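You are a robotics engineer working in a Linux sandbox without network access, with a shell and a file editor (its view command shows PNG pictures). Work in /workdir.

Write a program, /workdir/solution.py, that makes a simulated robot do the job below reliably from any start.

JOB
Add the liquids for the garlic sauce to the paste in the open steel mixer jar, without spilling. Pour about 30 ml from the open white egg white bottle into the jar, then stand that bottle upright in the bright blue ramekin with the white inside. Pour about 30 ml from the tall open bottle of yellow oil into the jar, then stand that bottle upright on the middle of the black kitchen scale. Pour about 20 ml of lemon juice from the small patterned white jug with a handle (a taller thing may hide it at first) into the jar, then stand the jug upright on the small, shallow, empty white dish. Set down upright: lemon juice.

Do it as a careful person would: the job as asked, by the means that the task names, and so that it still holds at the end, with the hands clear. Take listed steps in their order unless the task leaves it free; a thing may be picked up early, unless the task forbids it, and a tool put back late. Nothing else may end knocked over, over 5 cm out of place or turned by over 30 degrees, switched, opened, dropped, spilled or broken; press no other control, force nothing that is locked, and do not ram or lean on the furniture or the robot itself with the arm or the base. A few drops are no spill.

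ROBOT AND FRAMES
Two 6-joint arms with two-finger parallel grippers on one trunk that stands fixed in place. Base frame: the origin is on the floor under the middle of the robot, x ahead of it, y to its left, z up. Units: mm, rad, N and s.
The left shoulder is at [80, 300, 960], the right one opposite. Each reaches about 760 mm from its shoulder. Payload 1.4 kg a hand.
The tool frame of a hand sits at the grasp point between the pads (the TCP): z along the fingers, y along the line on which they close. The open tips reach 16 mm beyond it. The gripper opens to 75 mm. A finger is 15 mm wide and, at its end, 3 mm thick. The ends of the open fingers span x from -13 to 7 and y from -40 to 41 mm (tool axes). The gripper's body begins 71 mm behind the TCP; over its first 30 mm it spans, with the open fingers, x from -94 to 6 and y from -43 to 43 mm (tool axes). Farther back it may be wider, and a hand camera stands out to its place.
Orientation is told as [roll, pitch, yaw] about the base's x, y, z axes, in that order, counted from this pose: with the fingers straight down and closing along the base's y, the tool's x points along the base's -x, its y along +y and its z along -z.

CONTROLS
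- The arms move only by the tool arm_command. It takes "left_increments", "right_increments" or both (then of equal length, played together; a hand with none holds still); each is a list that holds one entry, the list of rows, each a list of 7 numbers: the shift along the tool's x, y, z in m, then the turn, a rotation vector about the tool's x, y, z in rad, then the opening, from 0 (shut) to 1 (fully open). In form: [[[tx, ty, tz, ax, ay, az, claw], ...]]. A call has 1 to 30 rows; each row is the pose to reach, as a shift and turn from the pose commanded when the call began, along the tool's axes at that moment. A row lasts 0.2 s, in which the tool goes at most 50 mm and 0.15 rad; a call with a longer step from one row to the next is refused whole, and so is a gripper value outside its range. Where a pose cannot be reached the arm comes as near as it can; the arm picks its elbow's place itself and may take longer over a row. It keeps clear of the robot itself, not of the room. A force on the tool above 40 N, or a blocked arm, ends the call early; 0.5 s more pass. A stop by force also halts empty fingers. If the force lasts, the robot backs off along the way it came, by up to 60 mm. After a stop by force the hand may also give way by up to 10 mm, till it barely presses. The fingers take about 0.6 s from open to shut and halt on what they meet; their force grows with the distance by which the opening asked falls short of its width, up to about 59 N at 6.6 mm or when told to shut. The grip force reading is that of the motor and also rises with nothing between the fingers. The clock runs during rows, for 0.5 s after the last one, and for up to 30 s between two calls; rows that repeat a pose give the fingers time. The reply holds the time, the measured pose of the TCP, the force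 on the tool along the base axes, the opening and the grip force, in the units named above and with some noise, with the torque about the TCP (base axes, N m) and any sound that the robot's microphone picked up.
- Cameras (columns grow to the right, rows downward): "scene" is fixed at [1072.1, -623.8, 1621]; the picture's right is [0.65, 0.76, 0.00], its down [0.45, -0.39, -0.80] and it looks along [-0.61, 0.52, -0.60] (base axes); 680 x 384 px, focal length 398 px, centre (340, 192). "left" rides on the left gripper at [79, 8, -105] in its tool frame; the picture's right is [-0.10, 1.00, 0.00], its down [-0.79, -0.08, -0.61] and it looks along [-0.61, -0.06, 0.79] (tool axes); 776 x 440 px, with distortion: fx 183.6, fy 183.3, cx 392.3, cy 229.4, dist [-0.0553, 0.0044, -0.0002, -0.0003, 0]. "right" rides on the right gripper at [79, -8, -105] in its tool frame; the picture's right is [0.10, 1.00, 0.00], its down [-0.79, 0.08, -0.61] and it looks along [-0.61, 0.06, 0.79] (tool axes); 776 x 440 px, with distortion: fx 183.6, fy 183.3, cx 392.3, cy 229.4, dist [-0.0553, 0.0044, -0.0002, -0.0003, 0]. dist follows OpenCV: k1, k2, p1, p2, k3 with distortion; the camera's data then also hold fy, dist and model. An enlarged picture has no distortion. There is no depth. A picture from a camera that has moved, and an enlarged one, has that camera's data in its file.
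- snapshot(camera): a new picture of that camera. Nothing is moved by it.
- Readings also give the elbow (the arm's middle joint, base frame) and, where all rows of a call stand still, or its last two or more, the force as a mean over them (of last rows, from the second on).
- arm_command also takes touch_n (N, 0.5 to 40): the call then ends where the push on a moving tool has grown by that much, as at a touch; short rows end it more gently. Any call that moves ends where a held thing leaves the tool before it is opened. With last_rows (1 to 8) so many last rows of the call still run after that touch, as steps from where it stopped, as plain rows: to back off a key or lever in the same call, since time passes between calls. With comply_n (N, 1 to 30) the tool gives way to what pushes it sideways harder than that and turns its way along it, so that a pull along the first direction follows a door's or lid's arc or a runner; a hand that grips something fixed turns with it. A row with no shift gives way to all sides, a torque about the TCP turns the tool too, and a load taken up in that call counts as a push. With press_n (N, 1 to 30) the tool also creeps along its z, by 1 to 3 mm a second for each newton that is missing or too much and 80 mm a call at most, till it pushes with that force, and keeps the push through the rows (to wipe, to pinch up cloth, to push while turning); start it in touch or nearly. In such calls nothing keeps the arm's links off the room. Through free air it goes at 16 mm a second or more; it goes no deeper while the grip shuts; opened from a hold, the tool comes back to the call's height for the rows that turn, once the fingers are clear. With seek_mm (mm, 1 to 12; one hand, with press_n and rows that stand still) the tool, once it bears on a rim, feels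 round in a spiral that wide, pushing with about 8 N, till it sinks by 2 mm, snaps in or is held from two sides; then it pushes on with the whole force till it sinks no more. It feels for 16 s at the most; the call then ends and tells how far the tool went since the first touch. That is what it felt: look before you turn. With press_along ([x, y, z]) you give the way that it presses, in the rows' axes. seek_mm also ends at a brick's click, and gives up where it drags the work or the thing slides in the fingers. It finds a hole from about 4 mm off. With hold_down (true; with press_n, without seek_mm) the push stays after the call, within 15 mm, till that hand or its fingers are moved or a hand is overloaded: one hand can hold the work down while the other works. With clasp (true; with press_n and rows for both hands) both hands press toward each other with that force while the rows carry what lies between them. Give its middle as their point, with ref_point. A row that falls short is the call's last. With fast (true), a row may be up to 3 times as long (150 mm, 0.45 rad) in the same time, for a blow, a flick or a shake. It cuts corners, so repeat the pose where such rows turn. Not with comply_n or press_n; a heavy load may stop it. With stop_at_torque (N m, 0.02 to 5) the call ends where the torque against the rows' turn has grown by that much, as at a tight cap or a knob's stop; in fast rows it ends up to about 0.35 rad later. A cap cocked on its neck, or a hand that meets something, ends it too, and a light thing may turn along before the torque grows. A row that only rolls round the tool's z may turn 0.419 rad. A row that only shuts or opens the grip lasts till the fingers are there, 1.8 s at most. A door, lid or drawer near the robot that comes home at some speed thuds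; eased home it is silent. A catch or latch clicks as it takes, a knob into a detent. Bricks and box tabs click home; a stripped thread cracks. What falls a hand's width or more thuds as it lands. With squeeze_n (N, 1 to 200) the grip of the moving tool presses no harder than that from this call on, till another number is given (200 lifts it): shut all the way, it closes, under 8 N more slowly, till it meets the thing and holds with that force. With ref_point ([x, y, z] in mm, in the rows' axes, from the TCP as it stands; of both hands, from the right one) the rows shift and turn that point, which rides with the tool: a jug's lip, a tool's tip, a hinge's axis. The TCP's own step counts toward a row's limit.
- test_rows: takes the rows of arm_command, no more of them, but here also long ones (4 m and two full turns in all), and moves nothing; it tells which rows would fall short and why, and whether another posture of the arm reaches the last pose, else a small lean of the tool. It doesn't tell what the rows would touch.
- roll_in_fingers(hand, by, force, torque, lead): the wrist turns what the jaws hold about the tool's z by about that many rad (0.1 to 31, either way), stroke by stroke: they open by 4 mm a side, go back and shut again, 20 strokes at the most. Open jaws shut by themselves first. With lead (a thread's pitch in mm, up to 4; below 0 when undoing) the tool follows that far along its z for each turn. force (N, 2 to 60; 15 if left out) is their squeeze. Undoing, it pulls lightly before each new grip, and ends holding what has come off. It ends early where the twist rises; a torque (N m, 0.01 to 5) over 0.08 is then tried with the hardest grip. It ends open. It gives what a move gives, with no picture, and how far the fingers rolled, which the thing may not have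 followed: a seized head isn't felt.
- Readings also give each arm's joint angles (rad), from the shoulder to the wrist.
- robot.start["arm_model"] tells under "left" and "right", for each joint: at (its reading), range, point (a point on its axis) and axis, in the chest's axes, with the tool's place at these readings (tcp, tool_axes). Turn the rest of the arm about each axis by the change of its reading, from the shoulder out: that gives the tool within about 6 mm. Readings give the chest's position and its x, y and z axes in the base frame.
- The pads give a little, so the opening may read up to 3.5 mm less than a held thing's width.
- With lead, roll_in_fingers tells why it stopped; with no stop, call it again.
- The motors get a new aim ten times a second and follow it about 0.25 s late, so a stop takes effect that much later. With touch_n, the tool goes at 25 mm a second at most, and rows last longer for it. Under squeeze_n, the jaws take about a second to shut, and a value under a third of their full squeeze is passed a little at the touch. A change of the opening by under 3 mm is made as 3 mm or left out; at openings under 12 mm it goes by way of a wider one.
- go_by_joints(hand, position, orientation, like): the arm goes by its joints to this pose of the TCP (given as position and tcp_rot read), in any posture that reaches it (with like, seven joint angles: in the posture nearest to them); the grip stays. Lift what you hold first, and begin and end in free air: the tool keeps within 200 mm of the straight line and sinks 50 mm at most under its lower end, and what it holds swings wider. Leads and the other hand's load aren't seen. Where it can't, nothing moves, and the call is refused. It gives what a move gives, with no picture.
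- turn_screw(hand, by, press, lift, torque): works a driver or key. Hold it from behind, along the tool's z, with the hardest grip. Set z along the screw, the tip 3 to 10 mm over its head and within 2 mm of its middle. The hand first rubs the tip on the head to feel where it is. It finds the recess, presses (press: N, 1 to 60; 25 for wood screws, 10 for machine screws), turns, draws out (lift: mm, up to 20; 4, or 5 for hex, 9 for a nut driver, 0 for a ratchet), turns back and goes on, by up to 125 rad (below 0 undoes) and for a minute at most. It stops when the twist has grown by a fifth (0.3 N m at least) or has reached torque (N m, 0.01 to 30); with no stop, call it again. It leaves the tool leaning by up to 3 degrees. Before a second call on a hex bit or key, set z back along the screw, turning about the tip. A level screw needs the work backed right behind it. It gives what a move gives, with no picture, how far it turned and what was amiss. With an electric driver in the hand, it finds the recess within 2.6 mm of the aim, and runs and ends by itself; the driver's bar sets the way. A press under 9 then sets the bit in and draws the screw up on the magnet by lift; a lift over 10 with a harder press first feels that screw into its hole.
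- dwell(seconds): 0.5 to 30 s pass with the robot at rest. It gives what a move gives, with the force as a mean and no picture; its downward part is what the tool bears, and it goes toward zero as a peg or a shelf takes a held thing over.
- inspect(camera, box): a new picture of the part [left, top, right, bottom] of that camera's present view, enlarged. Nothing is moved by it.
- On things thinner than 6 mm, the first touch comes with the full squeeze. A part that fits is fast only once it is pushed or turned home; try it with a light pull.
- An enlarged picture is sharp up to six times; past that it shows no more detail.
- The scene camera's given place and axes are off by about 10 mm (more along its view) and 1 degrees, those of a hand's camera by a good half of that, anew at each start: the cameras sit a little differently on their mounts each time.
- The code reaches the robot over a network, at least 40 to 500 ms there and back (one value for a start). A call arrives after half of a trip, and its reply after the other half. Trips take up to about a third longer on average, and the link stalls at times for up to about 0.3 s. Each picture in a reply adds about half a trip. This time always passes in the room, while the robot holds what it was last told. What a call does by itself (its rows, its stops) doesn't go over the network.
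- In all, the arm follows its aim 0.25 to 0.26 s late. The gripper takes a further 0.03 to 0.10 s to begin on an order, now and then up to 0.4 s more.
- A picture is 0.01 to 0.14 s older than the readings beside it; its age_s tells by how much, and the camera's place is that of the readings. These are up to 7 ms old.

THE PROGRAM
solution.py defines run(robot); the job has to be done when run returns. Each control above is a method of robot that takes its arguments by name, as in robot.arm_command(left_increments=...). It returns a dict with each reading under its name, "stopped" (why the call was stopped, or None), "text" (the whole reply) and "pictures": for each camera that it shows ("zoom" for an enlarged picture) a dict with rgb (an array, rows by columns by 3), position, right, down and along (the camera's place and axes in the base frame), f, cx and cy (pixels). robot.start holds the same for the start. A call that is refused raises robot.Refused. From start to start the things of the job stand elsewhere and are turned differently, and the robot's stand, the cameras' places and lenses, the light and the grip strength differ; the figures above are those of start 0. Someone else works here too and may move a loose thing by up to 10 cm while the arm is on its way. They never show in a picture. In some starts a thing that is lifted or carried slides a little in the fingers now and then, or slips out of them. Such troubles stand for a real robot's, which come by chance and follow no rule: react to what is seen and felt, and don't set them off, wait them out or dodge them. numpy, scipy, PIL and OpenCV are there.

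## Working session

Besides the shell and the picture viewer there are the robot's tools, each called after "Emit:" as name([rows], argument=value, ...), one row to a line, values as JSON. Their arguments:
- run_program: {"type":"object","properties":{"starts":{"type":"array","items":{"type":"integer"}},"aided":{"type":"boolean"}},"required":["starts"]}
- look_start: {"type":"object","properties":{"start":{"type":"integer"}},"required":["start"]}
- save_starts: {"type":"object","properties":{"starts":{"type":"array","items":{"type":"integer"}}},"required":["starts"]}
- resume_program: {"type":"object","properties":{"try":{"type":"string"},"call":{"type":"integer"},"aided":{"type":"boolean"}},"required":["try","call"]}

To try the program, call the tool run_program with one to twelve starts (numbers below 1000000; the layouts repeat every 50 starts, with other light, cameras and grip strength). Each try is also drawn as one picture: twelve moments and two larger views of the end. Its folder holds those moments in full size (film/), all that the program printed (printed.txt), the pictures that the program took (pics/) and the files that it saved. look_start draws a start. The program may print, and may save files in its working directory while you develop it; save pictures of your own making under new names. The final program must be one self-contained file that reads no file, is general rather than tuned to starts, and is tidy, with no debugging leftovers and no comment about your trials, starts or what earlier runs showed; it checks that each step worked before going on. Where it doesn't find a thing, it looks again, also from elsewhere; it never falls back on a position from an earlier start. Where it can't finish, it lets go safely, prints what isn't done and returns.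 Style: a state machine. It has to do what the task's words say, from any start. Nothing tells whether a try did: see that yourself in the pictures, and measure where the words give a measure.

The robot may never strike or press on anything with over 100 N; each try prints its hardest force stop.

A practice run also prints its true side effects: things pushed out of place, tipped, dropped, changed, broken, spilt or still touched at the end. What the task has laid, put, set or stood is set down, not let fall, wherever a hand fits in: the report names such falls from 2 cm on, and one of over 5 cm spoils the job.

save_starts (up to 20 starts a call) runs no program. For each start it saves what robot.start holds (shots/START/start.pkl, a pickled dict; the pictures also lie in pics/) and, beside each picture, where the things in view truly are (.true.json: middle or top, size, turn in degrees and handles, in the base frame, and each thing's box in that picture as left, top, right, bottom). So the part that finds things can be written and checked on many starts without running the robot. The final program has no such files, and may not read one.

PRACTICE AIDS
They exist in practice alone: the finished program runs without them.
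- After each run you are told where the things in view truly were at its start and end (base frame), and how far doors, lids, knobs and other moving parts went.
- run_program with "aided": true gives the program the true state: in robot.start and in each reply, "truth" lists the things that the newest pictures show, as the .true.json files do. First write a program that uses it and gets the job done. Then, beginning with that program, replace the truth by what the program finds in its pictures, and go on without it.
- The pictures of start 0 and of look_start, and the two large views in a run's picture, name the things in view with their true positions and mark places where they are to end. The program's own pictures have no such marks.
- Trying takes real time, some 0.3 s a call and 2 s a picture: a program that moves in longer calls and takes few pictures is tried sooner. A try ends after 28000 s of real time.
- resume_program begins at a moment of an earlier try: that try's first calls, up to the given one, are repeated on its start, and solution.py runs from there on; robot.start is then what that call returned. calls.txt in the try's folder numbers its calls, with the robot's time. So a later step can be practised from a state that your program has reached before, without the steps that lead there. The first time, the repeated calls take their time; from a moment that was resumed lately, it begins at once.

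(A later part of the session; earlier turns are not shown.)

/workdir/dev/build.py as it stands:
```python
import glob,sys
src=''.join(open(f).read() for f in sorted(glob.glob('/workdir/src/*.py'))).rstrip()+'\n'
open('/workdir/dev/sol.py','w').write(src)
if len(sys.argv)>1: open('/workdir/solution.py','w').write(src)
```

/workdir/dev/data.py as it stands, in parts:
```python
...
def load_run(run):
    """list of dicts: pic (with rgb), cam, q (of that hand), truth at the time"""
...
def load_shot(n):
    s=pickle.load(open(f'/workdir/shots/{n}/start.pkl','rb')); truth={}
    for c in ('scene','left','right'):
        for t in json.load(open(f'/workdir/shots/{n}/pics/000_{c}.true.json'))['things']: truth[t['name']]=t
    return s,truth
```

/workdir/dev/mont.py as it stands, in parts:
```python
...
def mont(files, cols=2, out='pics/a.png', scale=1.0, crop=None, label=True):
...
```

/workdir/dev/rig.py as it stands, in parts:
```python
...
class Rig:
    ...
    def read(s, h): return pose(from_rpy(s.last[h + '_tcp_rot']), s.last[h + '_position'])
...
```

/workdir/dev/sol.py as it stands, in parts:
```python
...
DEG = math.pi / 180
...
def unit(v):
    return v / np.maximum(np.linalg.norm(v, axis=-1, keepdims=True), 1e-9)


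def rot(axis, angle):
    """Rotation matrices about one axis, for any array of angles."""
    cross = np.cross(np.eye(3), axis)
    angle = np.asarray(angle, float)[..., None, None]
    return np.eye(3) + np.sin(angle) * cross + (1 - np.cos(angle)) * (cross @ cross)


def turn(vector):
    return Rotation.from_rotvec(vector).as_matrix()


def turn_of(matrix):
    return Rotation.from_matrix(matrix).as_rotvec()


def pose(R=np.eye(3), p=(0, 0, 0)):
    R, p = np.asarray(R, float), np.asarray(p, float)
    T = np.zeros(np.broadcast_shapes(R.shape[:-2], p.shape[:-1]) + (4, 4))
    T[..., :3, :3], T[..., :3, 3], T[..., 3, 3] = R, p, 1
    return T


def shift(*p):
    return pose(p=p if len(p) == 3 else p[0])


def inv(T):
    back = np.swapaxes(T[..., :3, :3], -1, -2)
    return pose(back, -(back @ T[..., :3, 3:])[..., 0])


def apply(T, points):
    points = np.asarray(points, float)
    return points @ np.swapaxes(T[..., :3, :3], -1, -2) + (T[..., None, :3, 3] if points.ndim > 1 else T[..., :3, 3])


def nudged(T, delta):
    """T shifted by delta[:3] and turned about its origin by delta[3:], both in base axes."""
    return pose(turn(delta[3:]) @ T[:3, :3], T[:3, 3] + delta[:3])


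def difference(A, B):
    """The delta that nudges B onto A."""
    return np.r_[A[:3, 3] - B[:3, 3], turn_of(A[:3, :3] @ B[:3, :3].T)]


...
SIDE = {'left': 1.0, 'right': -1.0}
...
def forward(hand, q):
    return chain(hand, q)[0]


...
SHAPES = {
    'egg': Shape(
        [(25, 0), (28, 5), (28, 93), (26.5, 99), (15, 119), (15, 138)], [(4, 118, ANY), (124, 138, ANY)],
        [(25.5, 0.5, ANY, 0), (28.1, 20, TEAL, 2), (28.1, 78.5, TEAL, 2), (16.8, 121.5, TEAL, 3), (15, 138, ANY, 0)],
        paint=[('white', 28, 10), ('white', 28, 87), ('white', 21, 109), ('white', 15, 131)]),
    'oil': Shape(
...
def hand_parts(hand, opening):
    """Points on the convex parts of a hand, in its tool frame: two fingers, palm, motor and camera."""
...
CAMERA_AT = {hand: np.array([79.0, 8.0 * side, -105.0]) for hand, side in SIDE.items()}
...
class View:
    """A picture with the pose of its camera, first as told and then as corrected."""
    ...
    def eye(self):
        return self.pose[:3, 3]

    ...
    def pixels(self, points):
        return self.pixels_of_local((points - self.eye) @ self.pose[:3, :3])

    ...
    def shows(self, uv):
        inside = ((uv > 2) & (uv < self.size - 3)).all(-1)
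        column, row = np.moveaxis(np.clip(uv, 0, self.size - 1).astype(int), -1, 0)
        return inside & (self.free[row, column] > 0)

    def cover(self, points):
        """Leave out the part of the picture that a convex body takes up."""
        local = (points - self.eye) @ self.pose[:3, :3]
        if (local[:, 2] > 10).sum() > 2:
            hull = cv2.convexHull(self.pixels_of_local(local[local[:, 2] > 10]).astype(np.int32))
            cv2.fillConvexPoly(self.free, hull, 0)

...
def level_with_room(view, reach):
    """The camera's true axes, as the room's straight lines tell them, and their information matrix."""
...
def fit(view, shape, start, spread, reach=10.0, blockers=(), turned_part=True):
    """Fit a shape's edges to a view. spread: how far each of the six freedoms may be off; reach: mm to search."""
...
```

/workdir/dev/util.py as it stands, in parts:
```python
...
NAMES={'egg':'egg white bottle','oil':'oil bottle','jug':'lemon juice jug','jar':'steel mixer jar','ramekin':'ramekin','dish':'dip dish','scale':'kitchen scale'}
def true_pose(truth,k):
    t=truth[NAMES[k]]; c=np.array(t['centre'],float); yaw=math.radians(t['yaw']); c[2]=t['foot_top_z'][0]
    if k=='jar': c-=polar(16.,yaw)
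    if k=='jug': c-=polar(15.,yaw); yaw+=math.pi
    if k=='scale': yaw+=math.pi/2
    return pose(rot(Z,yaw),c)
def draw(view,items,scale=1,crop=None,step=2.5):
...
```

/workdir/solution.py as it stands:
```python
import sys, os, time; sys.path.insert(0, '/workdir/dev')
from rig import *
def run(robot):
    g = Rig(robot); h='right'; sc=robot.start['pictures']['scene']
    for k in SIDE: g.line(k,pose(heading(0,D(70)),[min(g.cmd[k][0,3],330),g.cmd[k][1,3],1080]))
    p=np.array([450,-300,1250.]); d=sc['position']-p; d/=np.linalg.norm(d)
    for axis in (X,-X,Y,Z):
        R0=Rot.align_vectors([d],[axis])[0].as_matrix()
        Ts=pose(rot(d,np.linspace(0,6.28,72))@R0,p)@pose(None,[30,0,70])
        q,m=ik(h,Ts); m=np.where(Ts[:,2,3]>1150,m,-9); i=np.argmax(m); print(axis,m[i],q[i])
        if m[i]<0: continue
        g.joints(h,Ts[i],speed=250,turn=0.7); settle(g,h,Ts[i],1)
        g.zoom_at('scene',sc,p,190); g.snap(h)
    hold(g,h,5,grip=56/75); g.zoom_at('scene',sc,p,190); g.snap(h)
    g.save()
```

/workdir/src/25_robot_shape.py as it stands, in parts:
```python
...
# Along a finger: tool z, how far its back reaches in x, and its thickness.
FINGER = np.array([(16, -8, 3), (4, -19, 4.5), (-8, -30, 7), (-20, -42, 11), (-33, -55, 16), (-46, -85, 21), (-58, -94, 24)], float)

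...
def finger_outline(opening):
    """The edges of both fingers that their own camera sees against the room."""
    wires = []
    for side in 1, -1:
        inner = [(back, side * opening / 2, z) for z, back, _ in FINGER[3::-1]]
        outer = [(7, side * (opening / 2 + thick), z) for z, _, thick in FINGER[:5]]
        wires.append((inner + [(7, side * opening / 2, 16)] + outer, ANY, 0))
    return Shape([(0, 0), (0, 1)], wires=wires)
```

View /workdir/pics/a.png

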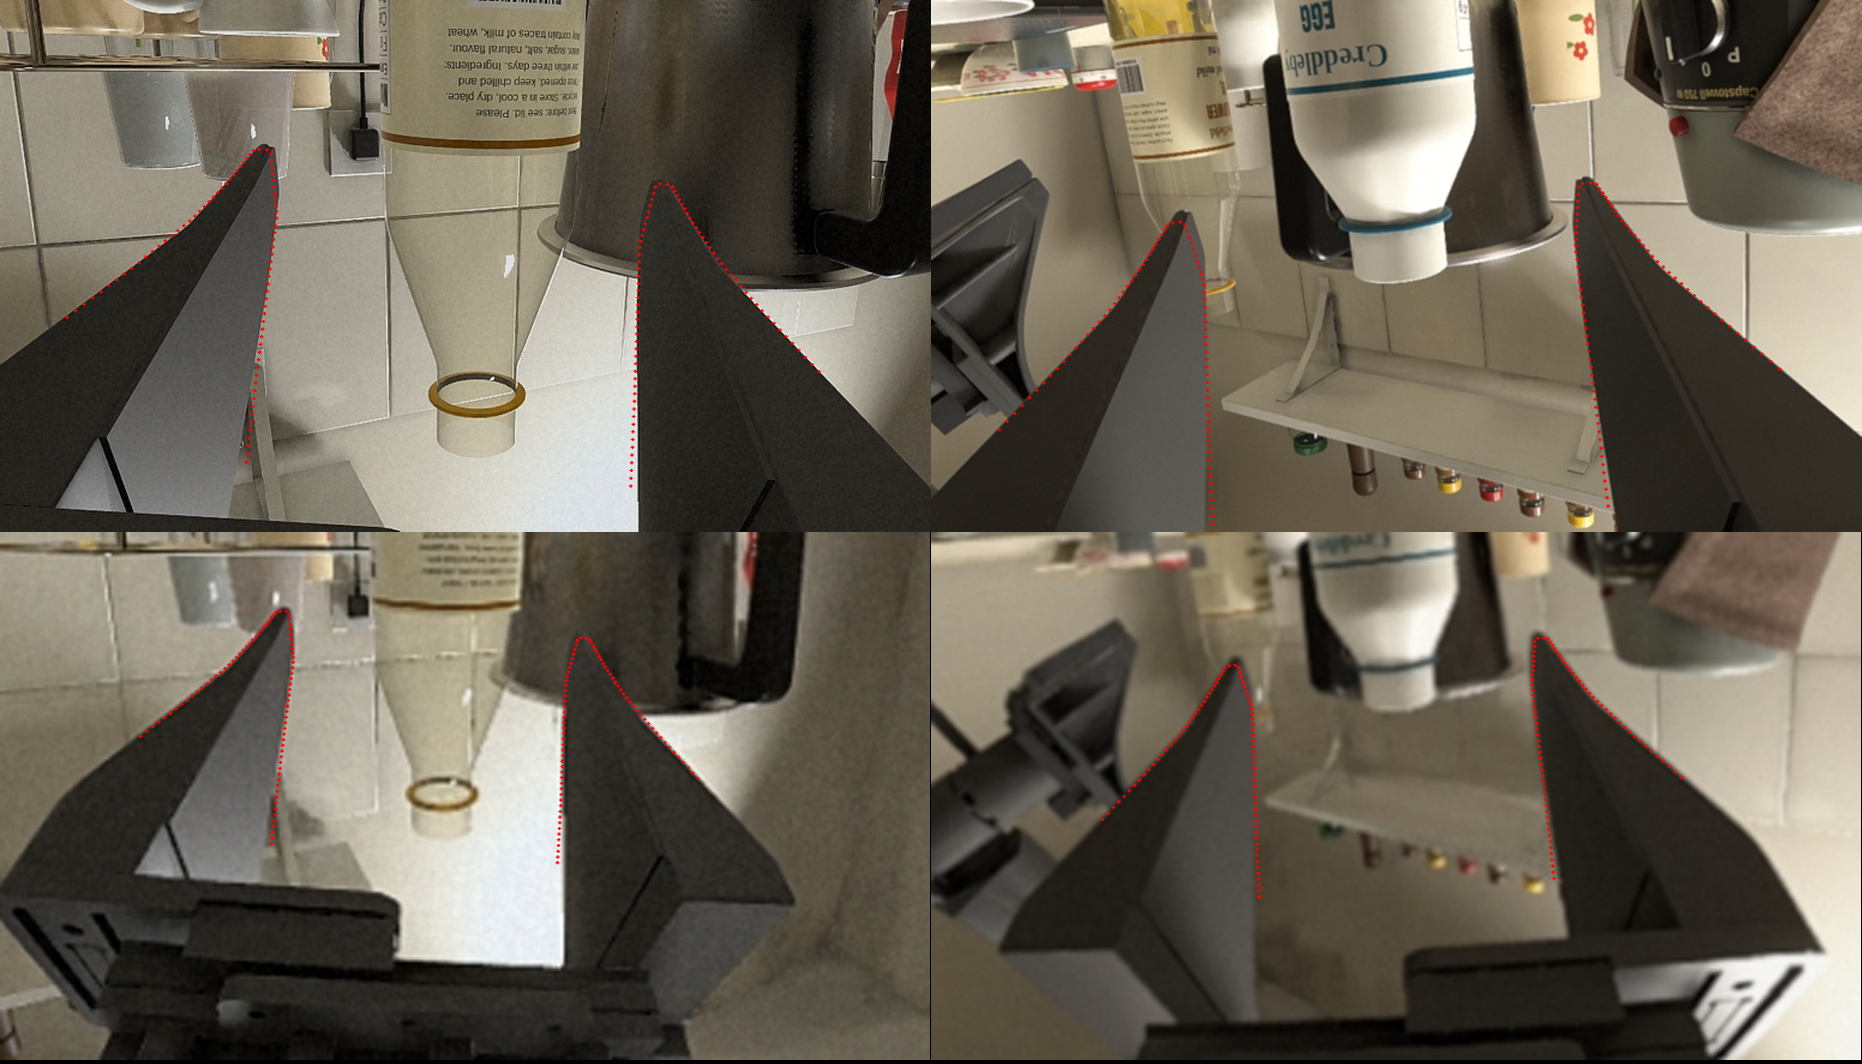

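```bash
cd /workdir; python3 - <<'E'
import re
s=open('src/25_robot_shape.py').read()
s=s.replace("inner = [(back, side * opening / 2, z) for z, back, _ in FINGER[3::-1]]","inner = [(back, side * (opening / 2 + 0.03 * (16 - z)), z) for z, back, _ in FINGER[3::-1]]")
s=s.replace("outer = [(7, side * (opening / 2 + thick), z) for z, _, thick in FINGER[:5]]","outer = [(7, side * (opening / 2 + thick), z) for z, _, thick in FINGER[:6]]")
s=s.replace("(4, -19, 4.5), (-8, -30, 7), (-20, -42, 11), (-33, -55, 16), (-46, -85, 21)","(4, -19, 4.8), (-8, -30, 7.2), (-20, -42, 11.8), (-33, -55, 17), (-46, -85, 22)")
open('src/25_robot_shape.py','w').write(s)
E
cat > dev/t_fing2.py <<'E'
from util import *
F=finger_outline(75); out=[]
for n in range(30):
    s,_=load_shot(n)
    for h in SIDE:
        v=View(s['pictures'][h],h); T=pose(Rotation.from_euler('xyz',s[h+'_tcp_rot']).as_matrix()@np.diag([-1,1,-1.]),s[h+'_position'])
        M=inv(T)@v.pose; v.pose=M
        m=fit(v,F,pose(),[5,5,5,.01,.01,.01],13)
        out.append(np.r_[m.score,difference(m.pose,pose())*[1,1,1,57,57,57],M[:3,3],v.focal,v.centre,v.size,v.dist[:2],s[h+'_gripper_width']])
out=np.array(out); print(out[:24]); g=out[:,0]>.5; print(g.sum(),out[g].mean(0),out[g].std(0),sep='\n'); print(np.sort(out[:,0]))
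E
python3 dev/build.py; python3 dev/t_fing2.py
```

```text
[[   0.85   -6.72   -0.96   -7.36    0.41   -0.5    -0.04   78.57    7.53 -105.09  183.6   183.3   392.3   229.4   776.    440.     -0.06    0.     75.  ]
 [   0.86   -3.23   -6.05    0.84   -0.01   -0.35    0.29   79.86   -7.22 -104.71  183.6   183.3   392.3   229.4   776.    440.     -0.06    0.     75.  ]
 [   0.83   -2.09   -1.55  -10.91    0.83   -1.15   -0.24   78.82    8.1  -104.85  183.6   183.3   392.3   229.4   776.    440.     -0.06    0.     75.  ]
 [   0.77    2.59   -1.12   -4.1     0.58   -0.92   -0.07   79.69   -7.63 -104.65  183.6   183.3   392.3   229.4   776.    440.     -0.06    0.     75.  ]
 [   0.83   -2.15    4.01   -9.46    0.29   -0.42   -0.07   78.73    8.16 -104.9   183.6   183.3   392.3   229.4   776.    440.     -0.06    0.     75.2 ]
 [   0.83    4.14   -0.02   -6.4     0.32   -0.85   -0.3    79.84   -7.22 -104.63  183.6   183.3   392.3   229.4   776.    440.     -0.06    0.     75.2 ]
 [   0.87    1.55   -5.84   -3.42   -0.26   -0.4     0.24   79.64    7.47 -105.08  183.6   183.3   392.3   229.4   776.    440.     -0.06    0.     75.1 ]
 [   0.85    8.57   -4.62   -1.88    0.29   -0.44   -0.28   79.96   -8.22 -103.85  183.6   183.3   392.3   229.4   776.    440.     -0.06    0.     75.1 ]
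 [   0.86    2.57   -5.01   -4.02   -0.28   -0.78    0.15   79.89    7.59 -104.88  183.6   183.3   392.3   229.4   776.    440.     -0.06    0.     75.1 ]
 [   0.82    0.63   -6.02   -9.35    0.09   -0.52   -0.09   78.73   -8.13 -104.74  183.6   183.3   392.3   229.4   776.    440.     -0.06    0.     75.1 ]
 [   0.78    3.73    0.1    -7.3     0.47   -0.28   -0.15   78.52    7.63 -104.63  183.6   183.3   392.3   229.4   776.    440.     -0.06    0.     75.  ]
 [   0.84  -11.31   -0.23    4.37    0.18   -0.64   -0.23   79.63   -7.32 -104.78  183.6   183.3   392.3   229.4   776.    440.     -0.06    0.     75.  ]
 [   0.77   -1.17   -4.03   -3.92    0.5    -0.2    -0.14   78.79    7.84 -104.98  183.6   183.3   392.3   229.4   776.    440.     -0.06    0.     75.1 ]
 [   0.84   -3.93    0.1    -6.84   -0.53   -0.93   -0.08   79.63   -7.57 -104.82  183.6   183.3   392.3   229.4   776.    440.     -0.06    0.     75.1 ]
 [   0.84   -7.58   -4.89    3.61    0.13   -0.74    0.04   78.96    8.47 -104.97  183.6   183.3   392.3   229.4   776.    440.     -0.06    0.     74.9 ]
 [   0.84   -3.21   -0.33   -7.36   -0.52   -1.28    0.12   79.89   -8.16 -104.66  183.6   183.3   392.3   229.4   776.    440.     -0.06    0.     74.9 ]
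 [   0.79    1.33   -0.74   -5.2     0.43   -0.39   -0.08   79.09    8.24 -104.79  183.6   183.3   392.3   229.4   776.    440.     -0.06    0.     75.  ]
 [   0.82    5.12   -1.36  -12.44    0.53   -0.53   -0.25   79.48   -7.71 -105.    183.6   183.3   392.3   229.4   776.    440.     -0.06    0.     75.  ]
 [   0.83    1.58   -3.05   -2.91    0.01   -0.05    0.11   79.64    7.49 -105.25  183.6   183.3   392.3   229.4   776.    440.     -0.06    0.     75.  ]
 [   0.8    10.32   -2.59  -15.92   -0.01   -0.86    0.03   78.68   -7.59 -104.36  183.6   183.3   392.3   229.4   776.    440.     -0.06    0.     75.  ]
 [   0.83   -1.07    6.28  -10.51    0.63   -0.5    -0.34   79.3     8.51 -104.77  183.6   183.3   392.3   229.4   776.    440.     -0.06    0.     74.9 ]
 [   0.86   -6.27    4.11   -5.58   -0.18   -0.88   -0.     79.03   -8.66 -104.8   183.6   183.3   392.3   229.4   776.    440.     -0.06    0.     74.9 ]
 [   0.84    6.44   -6.17   -5.16    0.55   -0.44   -0.14   78.92    7.44 -104.81  183.6   183.3   392.3   229.4   776.    440.     -0.06    0.     74.9 ]
 [   0.85   -0.62    1.91  -11.34    0.11   -0.41    0.19   79.46   -7.48 -104.87  183.6   183.3   392.3   229.4   776.    440.     -0.06    0.     74.9 ]]
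60
[   0.83   -0.35   -1.91   -5.3     0.13   -0.55   -0.04   79.27   -0.01 -104.76  183.6   183.3   392.3   229.4   776.    440.     -0.06    0.     75.01]
[0.02 5.05 3.57 4.99 0.32 0.28 0.17 0.45 7.82 0.21 0.   0.   0.   0.   0.   0.   0.   0.   0.07]
[0.77 0.77 0.78 0.78 0.79 0.79 0.8  0.8  0.8  0.8  0.8  0.81 0.81 0.81 0.82 0.82 0.82 0.82 0.82 0.82 0.83 0.83 0.83 0.83 0.83 0.83 0.83 0.83 0.83 0.83 0.83 0.83 0.83
 0.84 0.84 0.84 0.84 0.84 0.84 0.84 0.84 0.85 0.85 0.85 0.85 0.85 0.85 0.85 0.85 0.85 0.85 0.86 0.86 0.86 0.86 0.86 0.86 0.86 0.87 0.87]
```

```bash
cd /workdir; cat > dev/t_cal.py <<'E'
from util import *
def mount0(hand):
    s=SIDE[hand]; A=np.array([[-0.10*s,1.0,0.0],[-0.79,-0.08*s,-0.61],[-0.61,-0.06*s,0.79]]); return pose(turn(turn_of(A.T)),CAMERA_AT[hand])
F=finger_outline(75); res={}
def sq(C): return np.linalg.cholesky(np.linalg.inv(C)).T
for s in (0,6,9,13,19,22):
    D_=load_run(f'runs/014_start{s}'); tr={k:true_pose({**load_shot(s)[1],**D_[0]['all']},k) for k in NAMES}
    for cam in ('left','right','scene'):
        V=[]; lev=[]; fing=[]
        for o in D_:
            if o['cam']!=cam: continue
            v=View(o['pic'],cam); v.q=o['q']; v.zoom=o['zoom']; V.append(v)
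            if cam!='scene':
                v.pose=mount0(cam)
                if not v.zoom:
                    m=fit(v,F,pose(),[5,5,5,.01,.01,.01],15); M=inv(m.pose)@mount0(cam); fing.append((m.score,m.local))
                v.pose=M
                for part in hand_parts(cam,75)[:4]: v.cover(part+unit(part-part.mean(0))*3)
                v.pose=v.told
            if not v.zoom: lev.append((v,*level_with_room(v,10*DEG if cam!='scene' else 3*DEG)))
        def cam_pose(x,v):
            if cam=='scene': return nudged(v.told,x[6:])
            return forward(cam,v.q+x[:6])@nudged(mount0(cam),x[6:])
        sig=np.r_[np.radians([.7,1,1,2,2,3]),5,5,5,[.011]*3] if cam!='scene' else np.r_[[1]*6,10,10,10,[.018]*3]
        obs=[]
        def resid(x):
            x=x*sig; r=[x/sig]
            for v,R,I in lev: r.append(sq(np.linalg.inv(I)+np.eye(3)*(.2*DEG)**2)@turn_of(cam_pose(x,v)[:3,:3]@R.T))
            for v,k,loc,W in obs: r.append(W@(apply(cam_pose(x,v),loc)-apply(tr[k],[0,0,SHAPES[k].height/2])))
            return np.concatenate(r)
        x=least_squares(resid,np.zeros(12)).x
        for reach,sp in ((25,12),(10,4),(6,2.5)):
            obs=[]
            for v in V:
                v.pose=cam_pose(x*sig,v)
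                for k in NAMES:
                    m=fit(v,SHAPES[k],tr[k],[sp,sp,sp,.002,.002,.02],reach,[(SHAPES[j],tr[j]) for j in NAMES if j!=k])
                    if m.score>0.45 and m.seen>0.5:
                        d=np.linalg.norm(tr[k][:3,3]-v.eye); ray=unit(tr[k][:3,3]-v.eye)
                        C=np.linalg.inv(m.information[:3,:3]+np.eye(3)*1e-4)+np.eye(3)*(1+(.004*d)**2)+np.outer(ray,ray)*(.015*d)**2
                        obs.append((v,k,apply(m.local,[0,0,SHAPES[k].height/2]),sq(C)))
            r=least_squares(resid,x,loss='soft_l1'); x=r.x
        for v in V: v.pose=cam_pose(x*sig,v); v.kept={}
        print(s,cam,len(obs),np.degrees(x[:6]*sig[:6]),x[6:9]*sig[6:9],np.degrees(x[9:]*sig[9:]),'rms',np.sqrt(np.mean(r.fun[12:]**2)).round(2))
        if cam!='scene':
            M=nudged(mount0(cam),x[6:]*sig[6:]); E=np.array([difference(M@l,pose()) for sc,l in fing]); print('    fingers',np.median(E,0)*[1,1,1,57,57,57],E.std(0)*[1,1,1,57,57,57])
        res[s,cam]=([(v.pose,v.free) for v in V],tr)
pickle.dump(res,open('dev/cal.pkl','wb'))
E
time python3 dev/t_cal.py
```

```text
0 left 26 [ 0.69 -0.41 -0.27 -0.13  2.58  0.58] [ 8.31 -1.97 -1.39] [-0.62 -0.69  0.05] rms 0.67
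    fingers [  1.25  -2.13 -10.01  -0.4   -1.15  -0.48] [0.14 0.16 0.51 0.26 0.1  0.39]
0 right 48 [-0.78  0.51  0.04  3.16 -0.5   2.9 ] [3.97 4.44 3.07] [-0.1  -0.53 -0.03] rms 0.83
    fingers [-0.86 -2.09  2.83 -0.1  -0.87  0.13] [0.08 0.09 0.24 0.06 0.04 0.12]
0 scene 16 [0. 0. 0. 0. 0. 0.] [2.19 4.79 3.14] [-1.06  0.37  0.62] rms 0.17
6 left 30 [-0.22  0.17 -0.46  1.23 -0.52 -2.74] [1.81 1.82 0.81] [-0.52 -0.43  0.03] rms 0.58
    fingers [ 0.43 -1.36 -4.45 -0.28 -0.95 -0.36] [0.12 0.2  0.32 0.21 0.07 0.37]
6 right 39 [-0.74 -0.09  0.09  0.2  -1.88  1.38] [ 4.43 -0.34 -0.05] [0.27 0.24 0.06] rms 0.64
    fingers [ 0.35 -0.97 -7.32 -0.2  -0.94  0.19] [0.1  0.1  0.24 0.16 0.07 0.26]
6 scene 14 [0. 0. 0. 0. 0. 0.] [ 0.02 12.29  9.73] [-0.19 -0.95  1.28] rms 0.18
9 left 25 [-0.14 -1.44  0.61 -3.45 -1.51 -2.19] [  2.67  -0.58 -14.1 ] [-0.13 -0.78  0.1 ] rms 1.05
    fingers [  2.56  -2.98 -18.65  -0.44  -1.06  -0.03] [0.06 0.11 0.3  0.24 0.1  0.25]
9 right 32 [ 0.28  0.25 -0.22  1.49  0.16 -7.32] [-12.2    4.85  14.92] [ 0.2   0.03 -0.24] rms 0.86
    fingers [-1.15  2.32 -2.16  0.38 -1.    0.04] [0.11 0.11 0.4  0.11 0.09 0.13]
9 scene 15 [0. 0. 0. 0. 0. 0.] [ 6.93 -4.28 -1.85] [-0.5  -0.94  0.08] rms 0.15
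13 left 21 [-0.84 -0.49  0.43  0.36 -1.91  1.34] [ 3.7   5.06 -6.08] [ 0.07 -0.45 -0.17] rms 0.56
    fingers [ 0.64  0.02 -8.69 -0.43 -1.11 -0.31] [0.11 0.12 0.39 0.28 0.15 0.32]
13 right 37 [ 0.24  0.25 -0.23  2.23  1.51 -1.61] [-4.11  2.93  7.59] [ 0.27 -0.45 -0.15] rms 0.86
    fingers [ 0.27  0.84 -1.3   0.04 -0.98  0.14] [0.12 0.11 0.36 0.13 0.05 0.18]
13 scene 15 [0. 0. 0. 0. 0. 0.] [-5.51  4.12 12.12] [-0.36  0.55  0.55] rms 0.16
19 left 22 [ 0.55 -0.3   0.18  0.11  1.72 -1.64] [3.33 6.5  0.4 ] [-0.56 -0.72 -0.06] rms 0.86
    fingers [ 0.49 -1.78 -8.17 -0.41 -1.24 -0.46] [0.12 0.12 0.53 0.26 0.1  0.28]
19 right 22 [-0.45  0.75 -0.2   2.7   0.66  0.8 ] [-0.1   1.67  7.01] [ 0.03 -0.09 -0.02] rms 0.95
    fingers [-2.15  2.51  1.69  0.03 -0.97  0.08] [0.13 0.11 0.48 0.21 0.08 0.22]
19 scene 13 [0. 0. 0. 0. 0. 0.] [-2.57 -3.43  4.75] [0.11 0.12 0.46] rms 0.15
22 left 30 [ 0.86 -0.05 -0.14  1.24  3.06 -1.45] [ 7.37  0.9  -3.91] [-0.39 -0.41  0.04] rms 0.89
    fingers [-0.15 -1.64 -2.89 -0.34 -1.08 -0.16] [0.12 0.17 0.36 0.22 0.06 0.35]
22 right 36 [-1.43  0.39 -0.25  1.38 -3.36 -0.04] [ 2.96 -3.05 -0.28] [ 0.14 -0.47  0.08] rms 0.68
    fingers [-0.5  -2.14 -3.55  0.05 -1.01  0.01] [0.08 0.08 0.33 0.14 0.13 0.19]
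22 scene 16 [0. 0. 0. 0. 0. 0.] [-4.96 -6.39 -3.15] [ 0.41  0.02 -1.46] rms 0.15/workdir/dev/sol.py:505: RuntimeWarning: divide by zero encountered in scalar divide
  rows = shape.edges(apply(inv(T), view.eye), max(2.5, 3.0 / scale), turned_part=turned_part)

real	1m22.895s
user	1m59.454s
sys	0m1.221s
```

```bash
cd /workdir; cat > dev/t_cal2.py <<'E'
from util import *
res=pickle.load(open('dev/cal.pkl','rb')); F=finger_outline(75); out={}
def sq(C): return np.linalg.cholesky(np.linalg.inv(C)).T
def read(s,h): return pose(Rotation.from_euler('xyz',s[h+'_tcp_rot']).as_matrix()@np.diag([-1,1,-1.]),s[h+'_position'])
for s in (0,6,9,13,19,22):
    D_=load_run(f'runs/014_start{s}')
    for cam in ('left','right'):
        P,tr=res[s,cam]; O=[o for o in D_ if o['cam']==cam]; groups=[]
        for o,(p,free) in zip(O,P):
            v=View(o['pic'],cam); v.pose=p; v.free=free; v.o=o
            if o['zoom']: groups[-1].append(v)
            else: groups.append([v])
        rows=[]
        for G in groups:
            w=G[0]; R,I=level_with_room(w,2.2*DEG); T=pose(R,w.eye)
            for reach,sp in ((22,10),(10,4),(6,2.5)):
                obs=[]
                for v in G:
                    v.pose=T
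                    for k in NAMES:
                        if not v.shows(v.pixels(tr[k][:3,3]+[0,0,20])): continue
                        m=fit(v,SHAPES[k],tr[k],[sp,sp,sp,.002,.002,.02],reach,[(SHAPES[j],tr[j]) for j in NAMES if j!=k])
                        if m.score>0.45 and m.seen>0.5:
                            d=np.linalg.norm(tr[k][:3,3]-v.eye); ray=unit(tr[k][:3,3]-v.eye)
                            C=np.linalg.inv(m.information[:3,:3]+np.eye(3)*1e-4)+np.eye(3)*(.5+(.002*d)**2)+np.outer(ray,ray)*(.015*d)**2
                            obs.append((k,apply(m.local,[0,0,SHAPES[k].height/2]),sq(C)))
                def resid(x):
                    A=nudged(T,x); return np.concatenate([x[:3]/30,sq(np.linalg.inv(I)+np.eye(3)*(.1*DEG)**2)@turn_of(A[:3,:3]@R.T)]+[W@(apply(A,l)-apply(tr[k],[0,0,SHAPES[k].height/2])) for k,l,W in obs])
                r=least_squares(resid,np.zeros(6),loss='soft_l1',x_scale=[1,1,1,.003,.003,.003]); T=nudged(T,r.x)
            sd=np.sqrt(np.diag(np.linalg.inv(r.jac.T@r.jac)))
            rows.append(dict(q=w.o['q'],told=w.told,true=T,sd=sd,read=read(w.o['last'],cam),n=len(obs)))
            if s in (0,9): print(s,cam,len(obs),difference(T,w.told)*[1,1,1,57.3,57.3,57.3],sd[:3],np.sqrt(np.mean(r.fun[3:]**2)).round(2))
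        out[s,cam]=rows
print(np.mean([inv(r['read'])@r['told'] for k in out if k[1]=='left' for r in out[k]],0).round(4).tolist())
pickle.dump(out,open('dev/cal2.pkl','wb'))
E
time python3 dev/t_cal2.py
```

```text
0 left 8 [-8.84 -1.27 -4.35  2.01 -1.41  1.45] [1.56 1.19 1.7 ] 0.6
0 left 4 [-11.68   4.47  -0.49   2.13  -0.16   1.36] [2.69 2.45 2.45] 0.88
0 left 4 [-6.7  -1.9  -4.13  0.71 -1.77  2.58] [2.14 2.23 2.05] 0.63
0 left 2 [-5.5   5.79  2.09 -0.21 -1.34  1.4 ] [2.23 1.9  3.26] 0.36
0 left 1 [ -6.2  -12.73   4.73   1.07  -0.59   2.38] [3.85 1.6  4.89] 0.0
0 left 5 [-7.54  0.85  0.18  0.75 -2.17  1.53] [1.58 1.35 1.85] 0.64
0 left 3 [-9.28  0.56 -2.83  1.42 -0.19  2.33] [2.57 1.96 1.77] 0.67
0 right 12 [-6.6   8.37 -4.59  2.22  3.48 -2.25] [1.22 1.29 1.43] 0.57
0 right 6 [-12.03  13.4   -6.54   4.49   3.64  -2.08] [1.94 1.46 1.72] 0.47
0 right 5 [ -8.81   5.33 -13.26   2.46   4.32  -1.42] [1.59 1.38 1.48] 0.36
0 right 5 [  1.56  -9.72 -23.56   1.83   4.49  -0.52] [1.46 1.23 1.73] 0.35
0 right 5 [ 8.    0.89  5.53  3.56  4.7  -1.12] [1.64 1.22 1.82] 0.42
0 right 7 [ -5.73  -0.97 -11.88   0.27   2.5   -1.56] [1.25 1.13 1.3 ] 0.49
0 right 7 [-10.53  16.78  -9.66   4.73   4.    -1.86] [1.64 1.28 1.3 ] 0.43
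9 left 6 [-5.01  6.5   2.65  0.41 -5.58 -2.4 ] [1.21 1.02 1.53] 0.33
9 left 3 [-3.93 14.75  7.78  2.46 -6.11 -1.82] [1.85 2.06 2.24] 0.45
9 left 1 [-4.46 -6.23  5.72  1.32 -5.88 -1.86] [2.42 6.82 3.9 ] 0.0
9 left 2 [-15.6   -3.6   19.63   1.06  -4.67  -2.18] [1.65 1.66 2.9 ] 0.33
9 left 2 [-20.78   1.58   3.     3.04  -5.19  -1.06] [1.76 1.16 2.66] 0.21
9 left 5 [-4.96 -2.85  8.46 -1.02 -3.11 -2.49] [1.18 1.15 1.57] 0.51
9 left 4 [-4.88 12.72 10.13  3.01 -5.86 -1.76] [1.57 1.48 1.34] 0.44
9 right 9 [17.73 -4.04 -2.48 -5.05  0.71  6.2 ] [1.1  1.22 1.28] 0.64
9 right 5 [20.48  5.43  1.23 -4.37 -1.33  5.17] [2.   1.48 1.83] 0.86
9 right 2 [16.42 -1.67  3.2  -7.31 -0.85  2.49] [2.62 2.01 2.48] 0.51
9 right 4 [16.6  22.56  2.72 -7.98  0.08  1.72] [1.91 1.38 2.03] 1.1
9 right 3 [ 13.64  -6.8  -16.05  -6.82  -0.1    2.12] [1.97 1.33 1.84] 0.55
9 right 4 [19.19  3.97  6.74 -7.85  1.77  4.36] [1.26 1.16 1.71] 0.39
9 right 4 [18.97  3.16  2.62 -5.61 -1.66  3.22] [1.31 1.18 1.26] 0.67
[[-0.0973, -0.787, -0.6093, 79.099], [0.9953, -0.077, -0.0594, 7.8127], [-0.0002, -0.6122, 0.7907, -104.7988], [0.0, 0.0, 0.0, 1.0]]
real	0m29.751s
user	0m52.811s
sys	0m0.360s
```

```bash
cd /workdir; cat > dev/t_cal3.py <<'E'
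from util import *
out=pickle.load(open('dev/cal2.pkl','rb')); F=finger_outline(75); M={}
for (s,cam),rows in out.items():
    M0=inv(rows[0]['read'])@rows[0]['told']
    # orientation-only fit for the mount's turn
    def res(x):
        dq=np.array([x[0],0,0,x[1],x[2],x[3]])
        return np.concatenate([turn_of(forward(cam,r['q']+dq)[:3,:3]@turn([x[4],x[5],0])@M0[:3,:3]@r['true'][:3,:3].T) for r in rows])
    x=least_squares(res,np.zeros(6)).x; Mr=nudged(M0,np.r_[0,0,0,x[4],x[5],0])
    O=[o for o in load_run(f'runs/014_start{s}') if o['cam']==cam and not o['zoom']]; E=[]
    for o in O[:3]:
        v=View(o['pic'],cam); v.pose=Mr; m=fit(v,F,pose(),[6,6,6,1e-4,1e-4,1e-4],15); E.append(m.pose[:3,3])
    Mt=shift(-np.median(E,0))@Mr; M[s,cam]=Mt
    print(s,cam,np.degrees(x),'mount shift',-np.median(E,0))
    e=np.array([difference(r['true']@inv(Mt),r['read'])[:3] for r in rows]); print('  base',e.T.round(0).tolist())
pickle.dump(M,open('dev/cal3.pkl','wb'))
E
python3 dev/t_cal3.py
```

```text
0 left [ 0.27 -0.9   2.42  0.18 -0.48 -0.53] mount shift [ 7.12 -0.16  7.44]
  base [[-7.0, -12.0, -10.0, -10.0, -13.0, -9.0, -11.0], [2.0, 7.0, 3.0, 4.0, -1.0, -1.0, 5.0], [7.0, 6.0, 6.0, 6.0, 11.0, 11.0, 4.0]]
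0 right [-0.22  3.87 -0.35  2.99  0.25 -0.46] mount shift [3.9  6.85 0.15]
  base [[-4.0, -5.0, -1.0, 2.0, 5.0, -1.0, -3.0], [-1.0, 6.0, -4.0, -6.0, -4.0, -7.0, 6.0], [-10.0, -7.0, -17.0, -20.0, -14.0, -12.0, -10.0]]
6 left [-0.51  0.84 -0.55 -3.04 -0.42 -0.35] mount shift [1.48 3.24 4.34]
  base [[-7.0, -8.0, -6.0, -6.0, -8.0, -5.0, -3.0], [0.0, 2.0, 2.0, -0.0, -0.0, -1.0, 1.0], [1.0, 4.0, -1.0, 2.0, -3.0, 3.0, 1.0]]
6 right [-0.6   0.04 -2.15  1.46  0.57  0.56] mount shift [2.74 1.07 6.68]
  base [[-5.0, -6.0, -9.0, -7.0, -8.0, -6.0, -9.0], [0.0, -3.0, -4.0, -1.0, -3.0, -0.0, -1.0], [3.0, 7.0, 2.0, -1.0, 5.0, -1.0, 4.0]]
9 left [-1.04 -4.36 -2.16 -2.82 -0.14 -0.62] mount shift [-0.42  3.14  4.44]
  base [[-8.0, -11.0, -15.0, -21.0, -23.0, -11.0, -15.0], [-1.0, 10.0, -13.0, -4.0, -2.0, -10.0, 7.0], [16.0, 17.0, 15.0, 22.0, 20.0, 15.0, 18.0]]
9 right [-0.03  1.72  0.37 -8.03 -0.2   0.07] mount shift [-11.02   2.68  16.33]
  base [[-4.0, -1.0, -3.0, 2.0, -3.0, -2.0, -1.0], [-1.0, 1.0, -3.0, 5.0, 2.0, 0.0, -0.0], [-0.0, 0.0, -6.0, -4.0, -9.0, 2.0, -3.0]]
13 left [-0.81  0.15 -1.82  1.48  0.11 -0.36] mount shift [2.38 4.66 1.95]
  base [[-9.0, -10.0, -10.0, -8.0, -34.0, -10.0, -12.0], [-1.0, 3.0, 3.0, 3.0, -7.0, -1.0, -2.0], [4.0, 8.0, -1.0, -2.0, 17.0, 1.0, 4.0]]
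13 right [ 0.18  2.43  1.55 -2.06  0.33 -0.52] mount shift [-5.21  3.01  8.73]
  base [[-5.0, -2.0, -2.0, -2.0, 1.0, -3.0, -2.0], [-2.0, 2.0, -5.0, -2.0, -0.0, -3.0, -0.0], [-5.0, -7.0, -12.0, -12.0, -10.0, -1.0, -9.0]]
19 left [-0.2   0.08  1.51 -2.34 -0.34 -0.46] mount shift [2.3  8.16 7.89]
  base [[-7.0, -20.0, -14.0, -8.0, -8.0, -9.0, -10.0], [3.0, 6.0, 6.0, 1.0, 0.0, -1.0, 1.0], [4.0, 10.0, 7.0, 4.0, -1.0, 8.0, 2.0]]
19 right [-0.18  3.42  0.79  0.87  0.22  0.02] mount shift [ 1.88 -0.29  4.71]
  base [[-6.0, -3.0, -1.0, 1.0, 2.0, -2.0, -2.0], [0.0, 5.0, -1.0, -3.0, -1.0, -4.0, 3.0], [-5.0, -6.0, -11.0, -16.0, -7.0, -8.0, -9.0]]
22 left [ 0.61  1.11  3.19 -1.87 -0.21 -0.37] mount shift [ 7.6   2.52 -1.81]
  base [[-6.0, -6.0, -4.0, -4.0, -0.0, -7.0, -4.0], [3.0, 3.0, 4.0, 1.0, 1.0, 0.0, 2.0], [-0.0, -3.0, -4.0, -2.0, -7.0, 6.0, -5.0]]
22 right [-1.05  1.5  -3.22  0.14  0.32 -0.4 ] mount shift [ 2.69 -0.98  2.99]
  base [[-4.0, -2.0, -7.0, -1.0, -7.0, -2.0, -5.0], [0.0, -2.0, -3.0, -0.0, -1.0, -1.0, -1.0], [1.0, 5.0, -5.0, -6.0, -3.0, -4.0, 2.0]]
```

```bash
cd /workdir; cat > dev/t_cal4.py <<'E'
from util import *
out=pickle.load(open('dev/cal2.pkl','rb')); M=pickle.load(open('dev/cal3.pkl','rb')); keys=list(out)
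def run(kind):
    n={'A':6,'B':7,'C':9,'D':9,'E':12}[kind]
    def parts(x):
        R=[]
        for i,k in enumerate(keys):
            p=x[6+n*i:6+n*i+n]; rows=[r for r in out[k] if r['n']>=3]; q=np.array([r['q'] for r in rows])
            T=forward(k[1],q+p[:6]*DEG)
            if kind=='B': T=T@pose(rot(Z,p[6]*DEG))
            if kind in 'CE': T=T@shift(p[6:9])
            if kind in 'DE': T=shift(p[-3:])@T
            T=shift(x[3:6])@T@shift(x[:3])@M[k]
            R.append((np.array([difference(t,r['true']) for t,r in zip(T,rows)]),np.array([r['sd'][:3] for r in rows]),p))
        return R
    def res(x): return np.concatenate([np.r_[(e[:,:3]/sd).ravel(),e[:,3:].ravel()/(.2*DEG),p[:6]/4,p[6:]/10] for e,sd,p in parts(x)])
    r=least_squares(res,np.zeros(6+n*len(keys)),loss='soft_l1',max_nfev=12); R=parts(r.x); e=np.vstack([a[0] for a in R])
    print(kind,round(r.cost),r.x[:6],np.sqrt((e**2).mean(0))*[1,1,1,57,57,57])
    if kind in 'ABC':
        for k,a in zip(keys,R): print('   ',k,a[2],np.sqrt((a[0][:,:3]**2).mean(0)))
for k in 'ABCD': run(k)
E
time python3 dev/t_cal4.py
```

```text
A 237 [-0.73 -0.57 -2.61 -1.72 -1.2   3.15] [2.19 4.1  1.67 0.31 0.21 0.19]
    (0, 'left') [ 0.36 -1.38  0.72 -0.2   2.54  0.25] [2.66 3.83 1.24]
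    (0, 'right') [-0.56  1.79  0.78  1.37 -0.6   2.77] [2.15 4.75 1.3 ]
    (6, 'left') [-0.4  -0.39  0.89  0.33 -0.42 -2.97] [1.89 2.03 1.21]
    (6, 'right') [-1.04 -0.76  1.15 -0.28 -2.45  1.19] [1.24 2.   1.79]
    (9, 'left') [-0.87 -4.    2.49 -2.81 -2.   -2.67] [ 3.9  10.77  2.38]
    (9, 'right') [ 1.3   0.42  0.68  0.51  1.22 -7.09] [2.14 2.68 1.48]
    (13, 'left') [-1.04 -1.38  1.67 -0.1  -1.91  1.27] [1.17 4.45 1.92]
    (13, 'right') [ 0.82  0.55  1.32  0.4   1.98 -1.63] [1.74 2.83 1.98]
    (19, 'left') [ 0.38 -1.28  0.96  0.3   2.08 -2.  ] [4.03 3.75 2.34]
    (19, 'right') [0.01 1.36 0.66 1.42 0.93 0.92] [2.6  4.91 1.57]
    (22, 'left') [ 1.18 -0.28  1.17  0.06  3.58 -1.51] [0.73 1.47 1.43]
    (22, 'right') [-1.35  0.41  0.67  0.48 -3.35 -0.1 ] [1.15 1.25 1.42]
B 221 [-0.67 -0.78 -3.49 -0.59 -0.66  1.08] [2.2  3.95 1.74 0.29 0.18 0.19]
    (0, 'left') [ 0.32 -1.22  0.14  0.23  2.52  1.34  1.12] [2.65 3.81 1.2 ]
    (0, 'right') [-0.52  1.76  0.42  1.74 -0.57  1.3   1.52] [2.09 4.83 1.38]
    (6, 'left') [-0.46 -0.24  0.38  0.7  -0.46 -1.58  1.44] [1.81 1.98 1.53]
    (6, 'right') [-1.02 -0.73  0.74  0.08 -2.43  0.52  0.7 ] [1.48 1.97 2.11]
    (9, 'left') [-1.12 -3.53  1.27 -2.03 -2.18 -0.85  2.  ] [ 4.02 10.57  2.15]
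    (9, 'right') [ 0.88  0.65  0.1   0.89  0.91 -2.67 -4.75] [2.2  2.15 1.46]
    (13, 'left') [-0.93 -1.35  1.27  0.25 -1.84  0.02 -1.34] [1.33 3.97 1.87]
    (13, 'right') [ 0.63  0.67  0.8   0.84  1.85  0.37 -2.15] [1.82 2.35 1.85]
    (19, 'left') [ 0.16 -1.12  0.4   0.71  1.95  0.14  2.28] [3.9  3.78 2.41]
    (19, 'right') [-0.05  1.41  0.23  1.82  0.9   1.6  -0.73] [2.6  4.53 1.51]
    (22, 'left') [ 1.2  -0.19  0.72  0.42  3.59 -0.86  0.65] [0.6  1.72 1.82]
    (22, 'right') [-1.23  0.38  0.34  0.82 -3.27 -1.42  1.41] [0.9  1.12 1.38]
C 180 [-0.76 -0.63 -3.34 -0.67 -1.13  1.35] [1.77 2.8  1.72 0.29 0.18 0.18]
    (0, 'left') [ 0.22 -0.84  0.24 -0.23  2.45  0.16  0.49 -1.88 -3.17] [1.84 2.52 1.4 ]
    (0, 'right') [-0.6   1.26  0.26  2.42 -0.61  2.78 -0.2  -1.01  4.26] [1.42 3.2  1.34]
    (6, 'left') [-0.39 -0.08  0.43  0.48 -0.42 -2.96  0.53 -0.76 -1.48] [1.98 1.41 1.49]
    (6, 'right') [-0.96 -0.4   0.91 -0.41 -2.4   1.25  0.17 -0.06 -3.33] [0.8  0.85 2.09]
    (9, 'left') [-0.96 -2.85  1.29 -2.75 -2.07 -2.74  2.61 -2.35 -4.63] [2.8  8.15 2.2 ]
    (9, 'right') [ 0.83  0.19  0.38  1.08  0.89 -7.45 -1.89  3.09  2.13] [2.24 2.09 1.17]
    (13, 'left') [-0.92 -1.07  1.39 -0.14 -1.83  1.37  0.72  1.27 -2.35] [1.25 2.83 1.78]
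    (13, 'right') [ 0.66  0.35  0.69  1.25  1.87 -1.76 -0.44  2.31  3.03] [1.48 1.5  1.95]
    (19, 'left') [ 0.03 -1.38  1.13  0.25  1.88 -2.21 -2.19 -2.08 -1.38] [3.32 2.95 2.42]
    (19, 'right') [-0.11  0.95  0.01  2.49  0.88  0.84 -1.29  2.41  4.39] [2.09 1.5  1.82]
    (22, 'left') [ 1.18 -0.28  0.77  0.45  3.58 -1.52  0.08 -0.09  0.34] [0.55 1.66 1.52]
    (22, 'right') [-1.09  0.52  0.34  0.66 -3.17  0.07  0.68 -1.46 -1.03] [0.9  0.56 1.35]
D 161 [-0.53 -0.11 -3.4  -0.97 -1.02  1.  ] [1.88 2.82 1.48 0.27 0.16 0.17]
real	0m26.321s
user	0m30.226s
sys	0m0.089s
```

```bash
cd /workdir; cat > dev/t_v.py <<'E'
from util import *
out=pickle.load(open('dev/cal2.pkl','rb')); res=pickle.load(open('dev/cal.pkl','rb'))
s,cam=9,'left'; O=[o for o in load_run(f'runs/014_start{s}') if o['cam']==cam and not o['zoom']]; ims=[]
for o,r in zip(O,out[s,cam]):
    v=View(o['pic'],cam); v.pose=r['true']; tr=res[s,cam][1]; print(r['q'])
    ims.append(draw(v,[(SHAPES[k],tr[k]) for k in tr],2.4,(200,20,580,260),7))
mont([ims[i] for i in (0,1,5,6)],2)
E
python3 dev/t_v.py
```

```text
[-0.05 -0.18  1.39  1.26  1.43 -0.17]
[-0.56 -0.15  1.48  1.28  0.84 -0.88]
[ 0.1  -0.44  1.86  0.52  1.34 -0.09]
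[ 0.28 -0.59  2.09  0.34  1.59 -1.47]
[-0.17 -0.53  2.07  0.33  1.16  1.36]
[ 0.55 -0.1   1.39  1.01  2.08 -0.37]
[-0.51 -0.61  2.25  0.61  0.75 -0.53]
```

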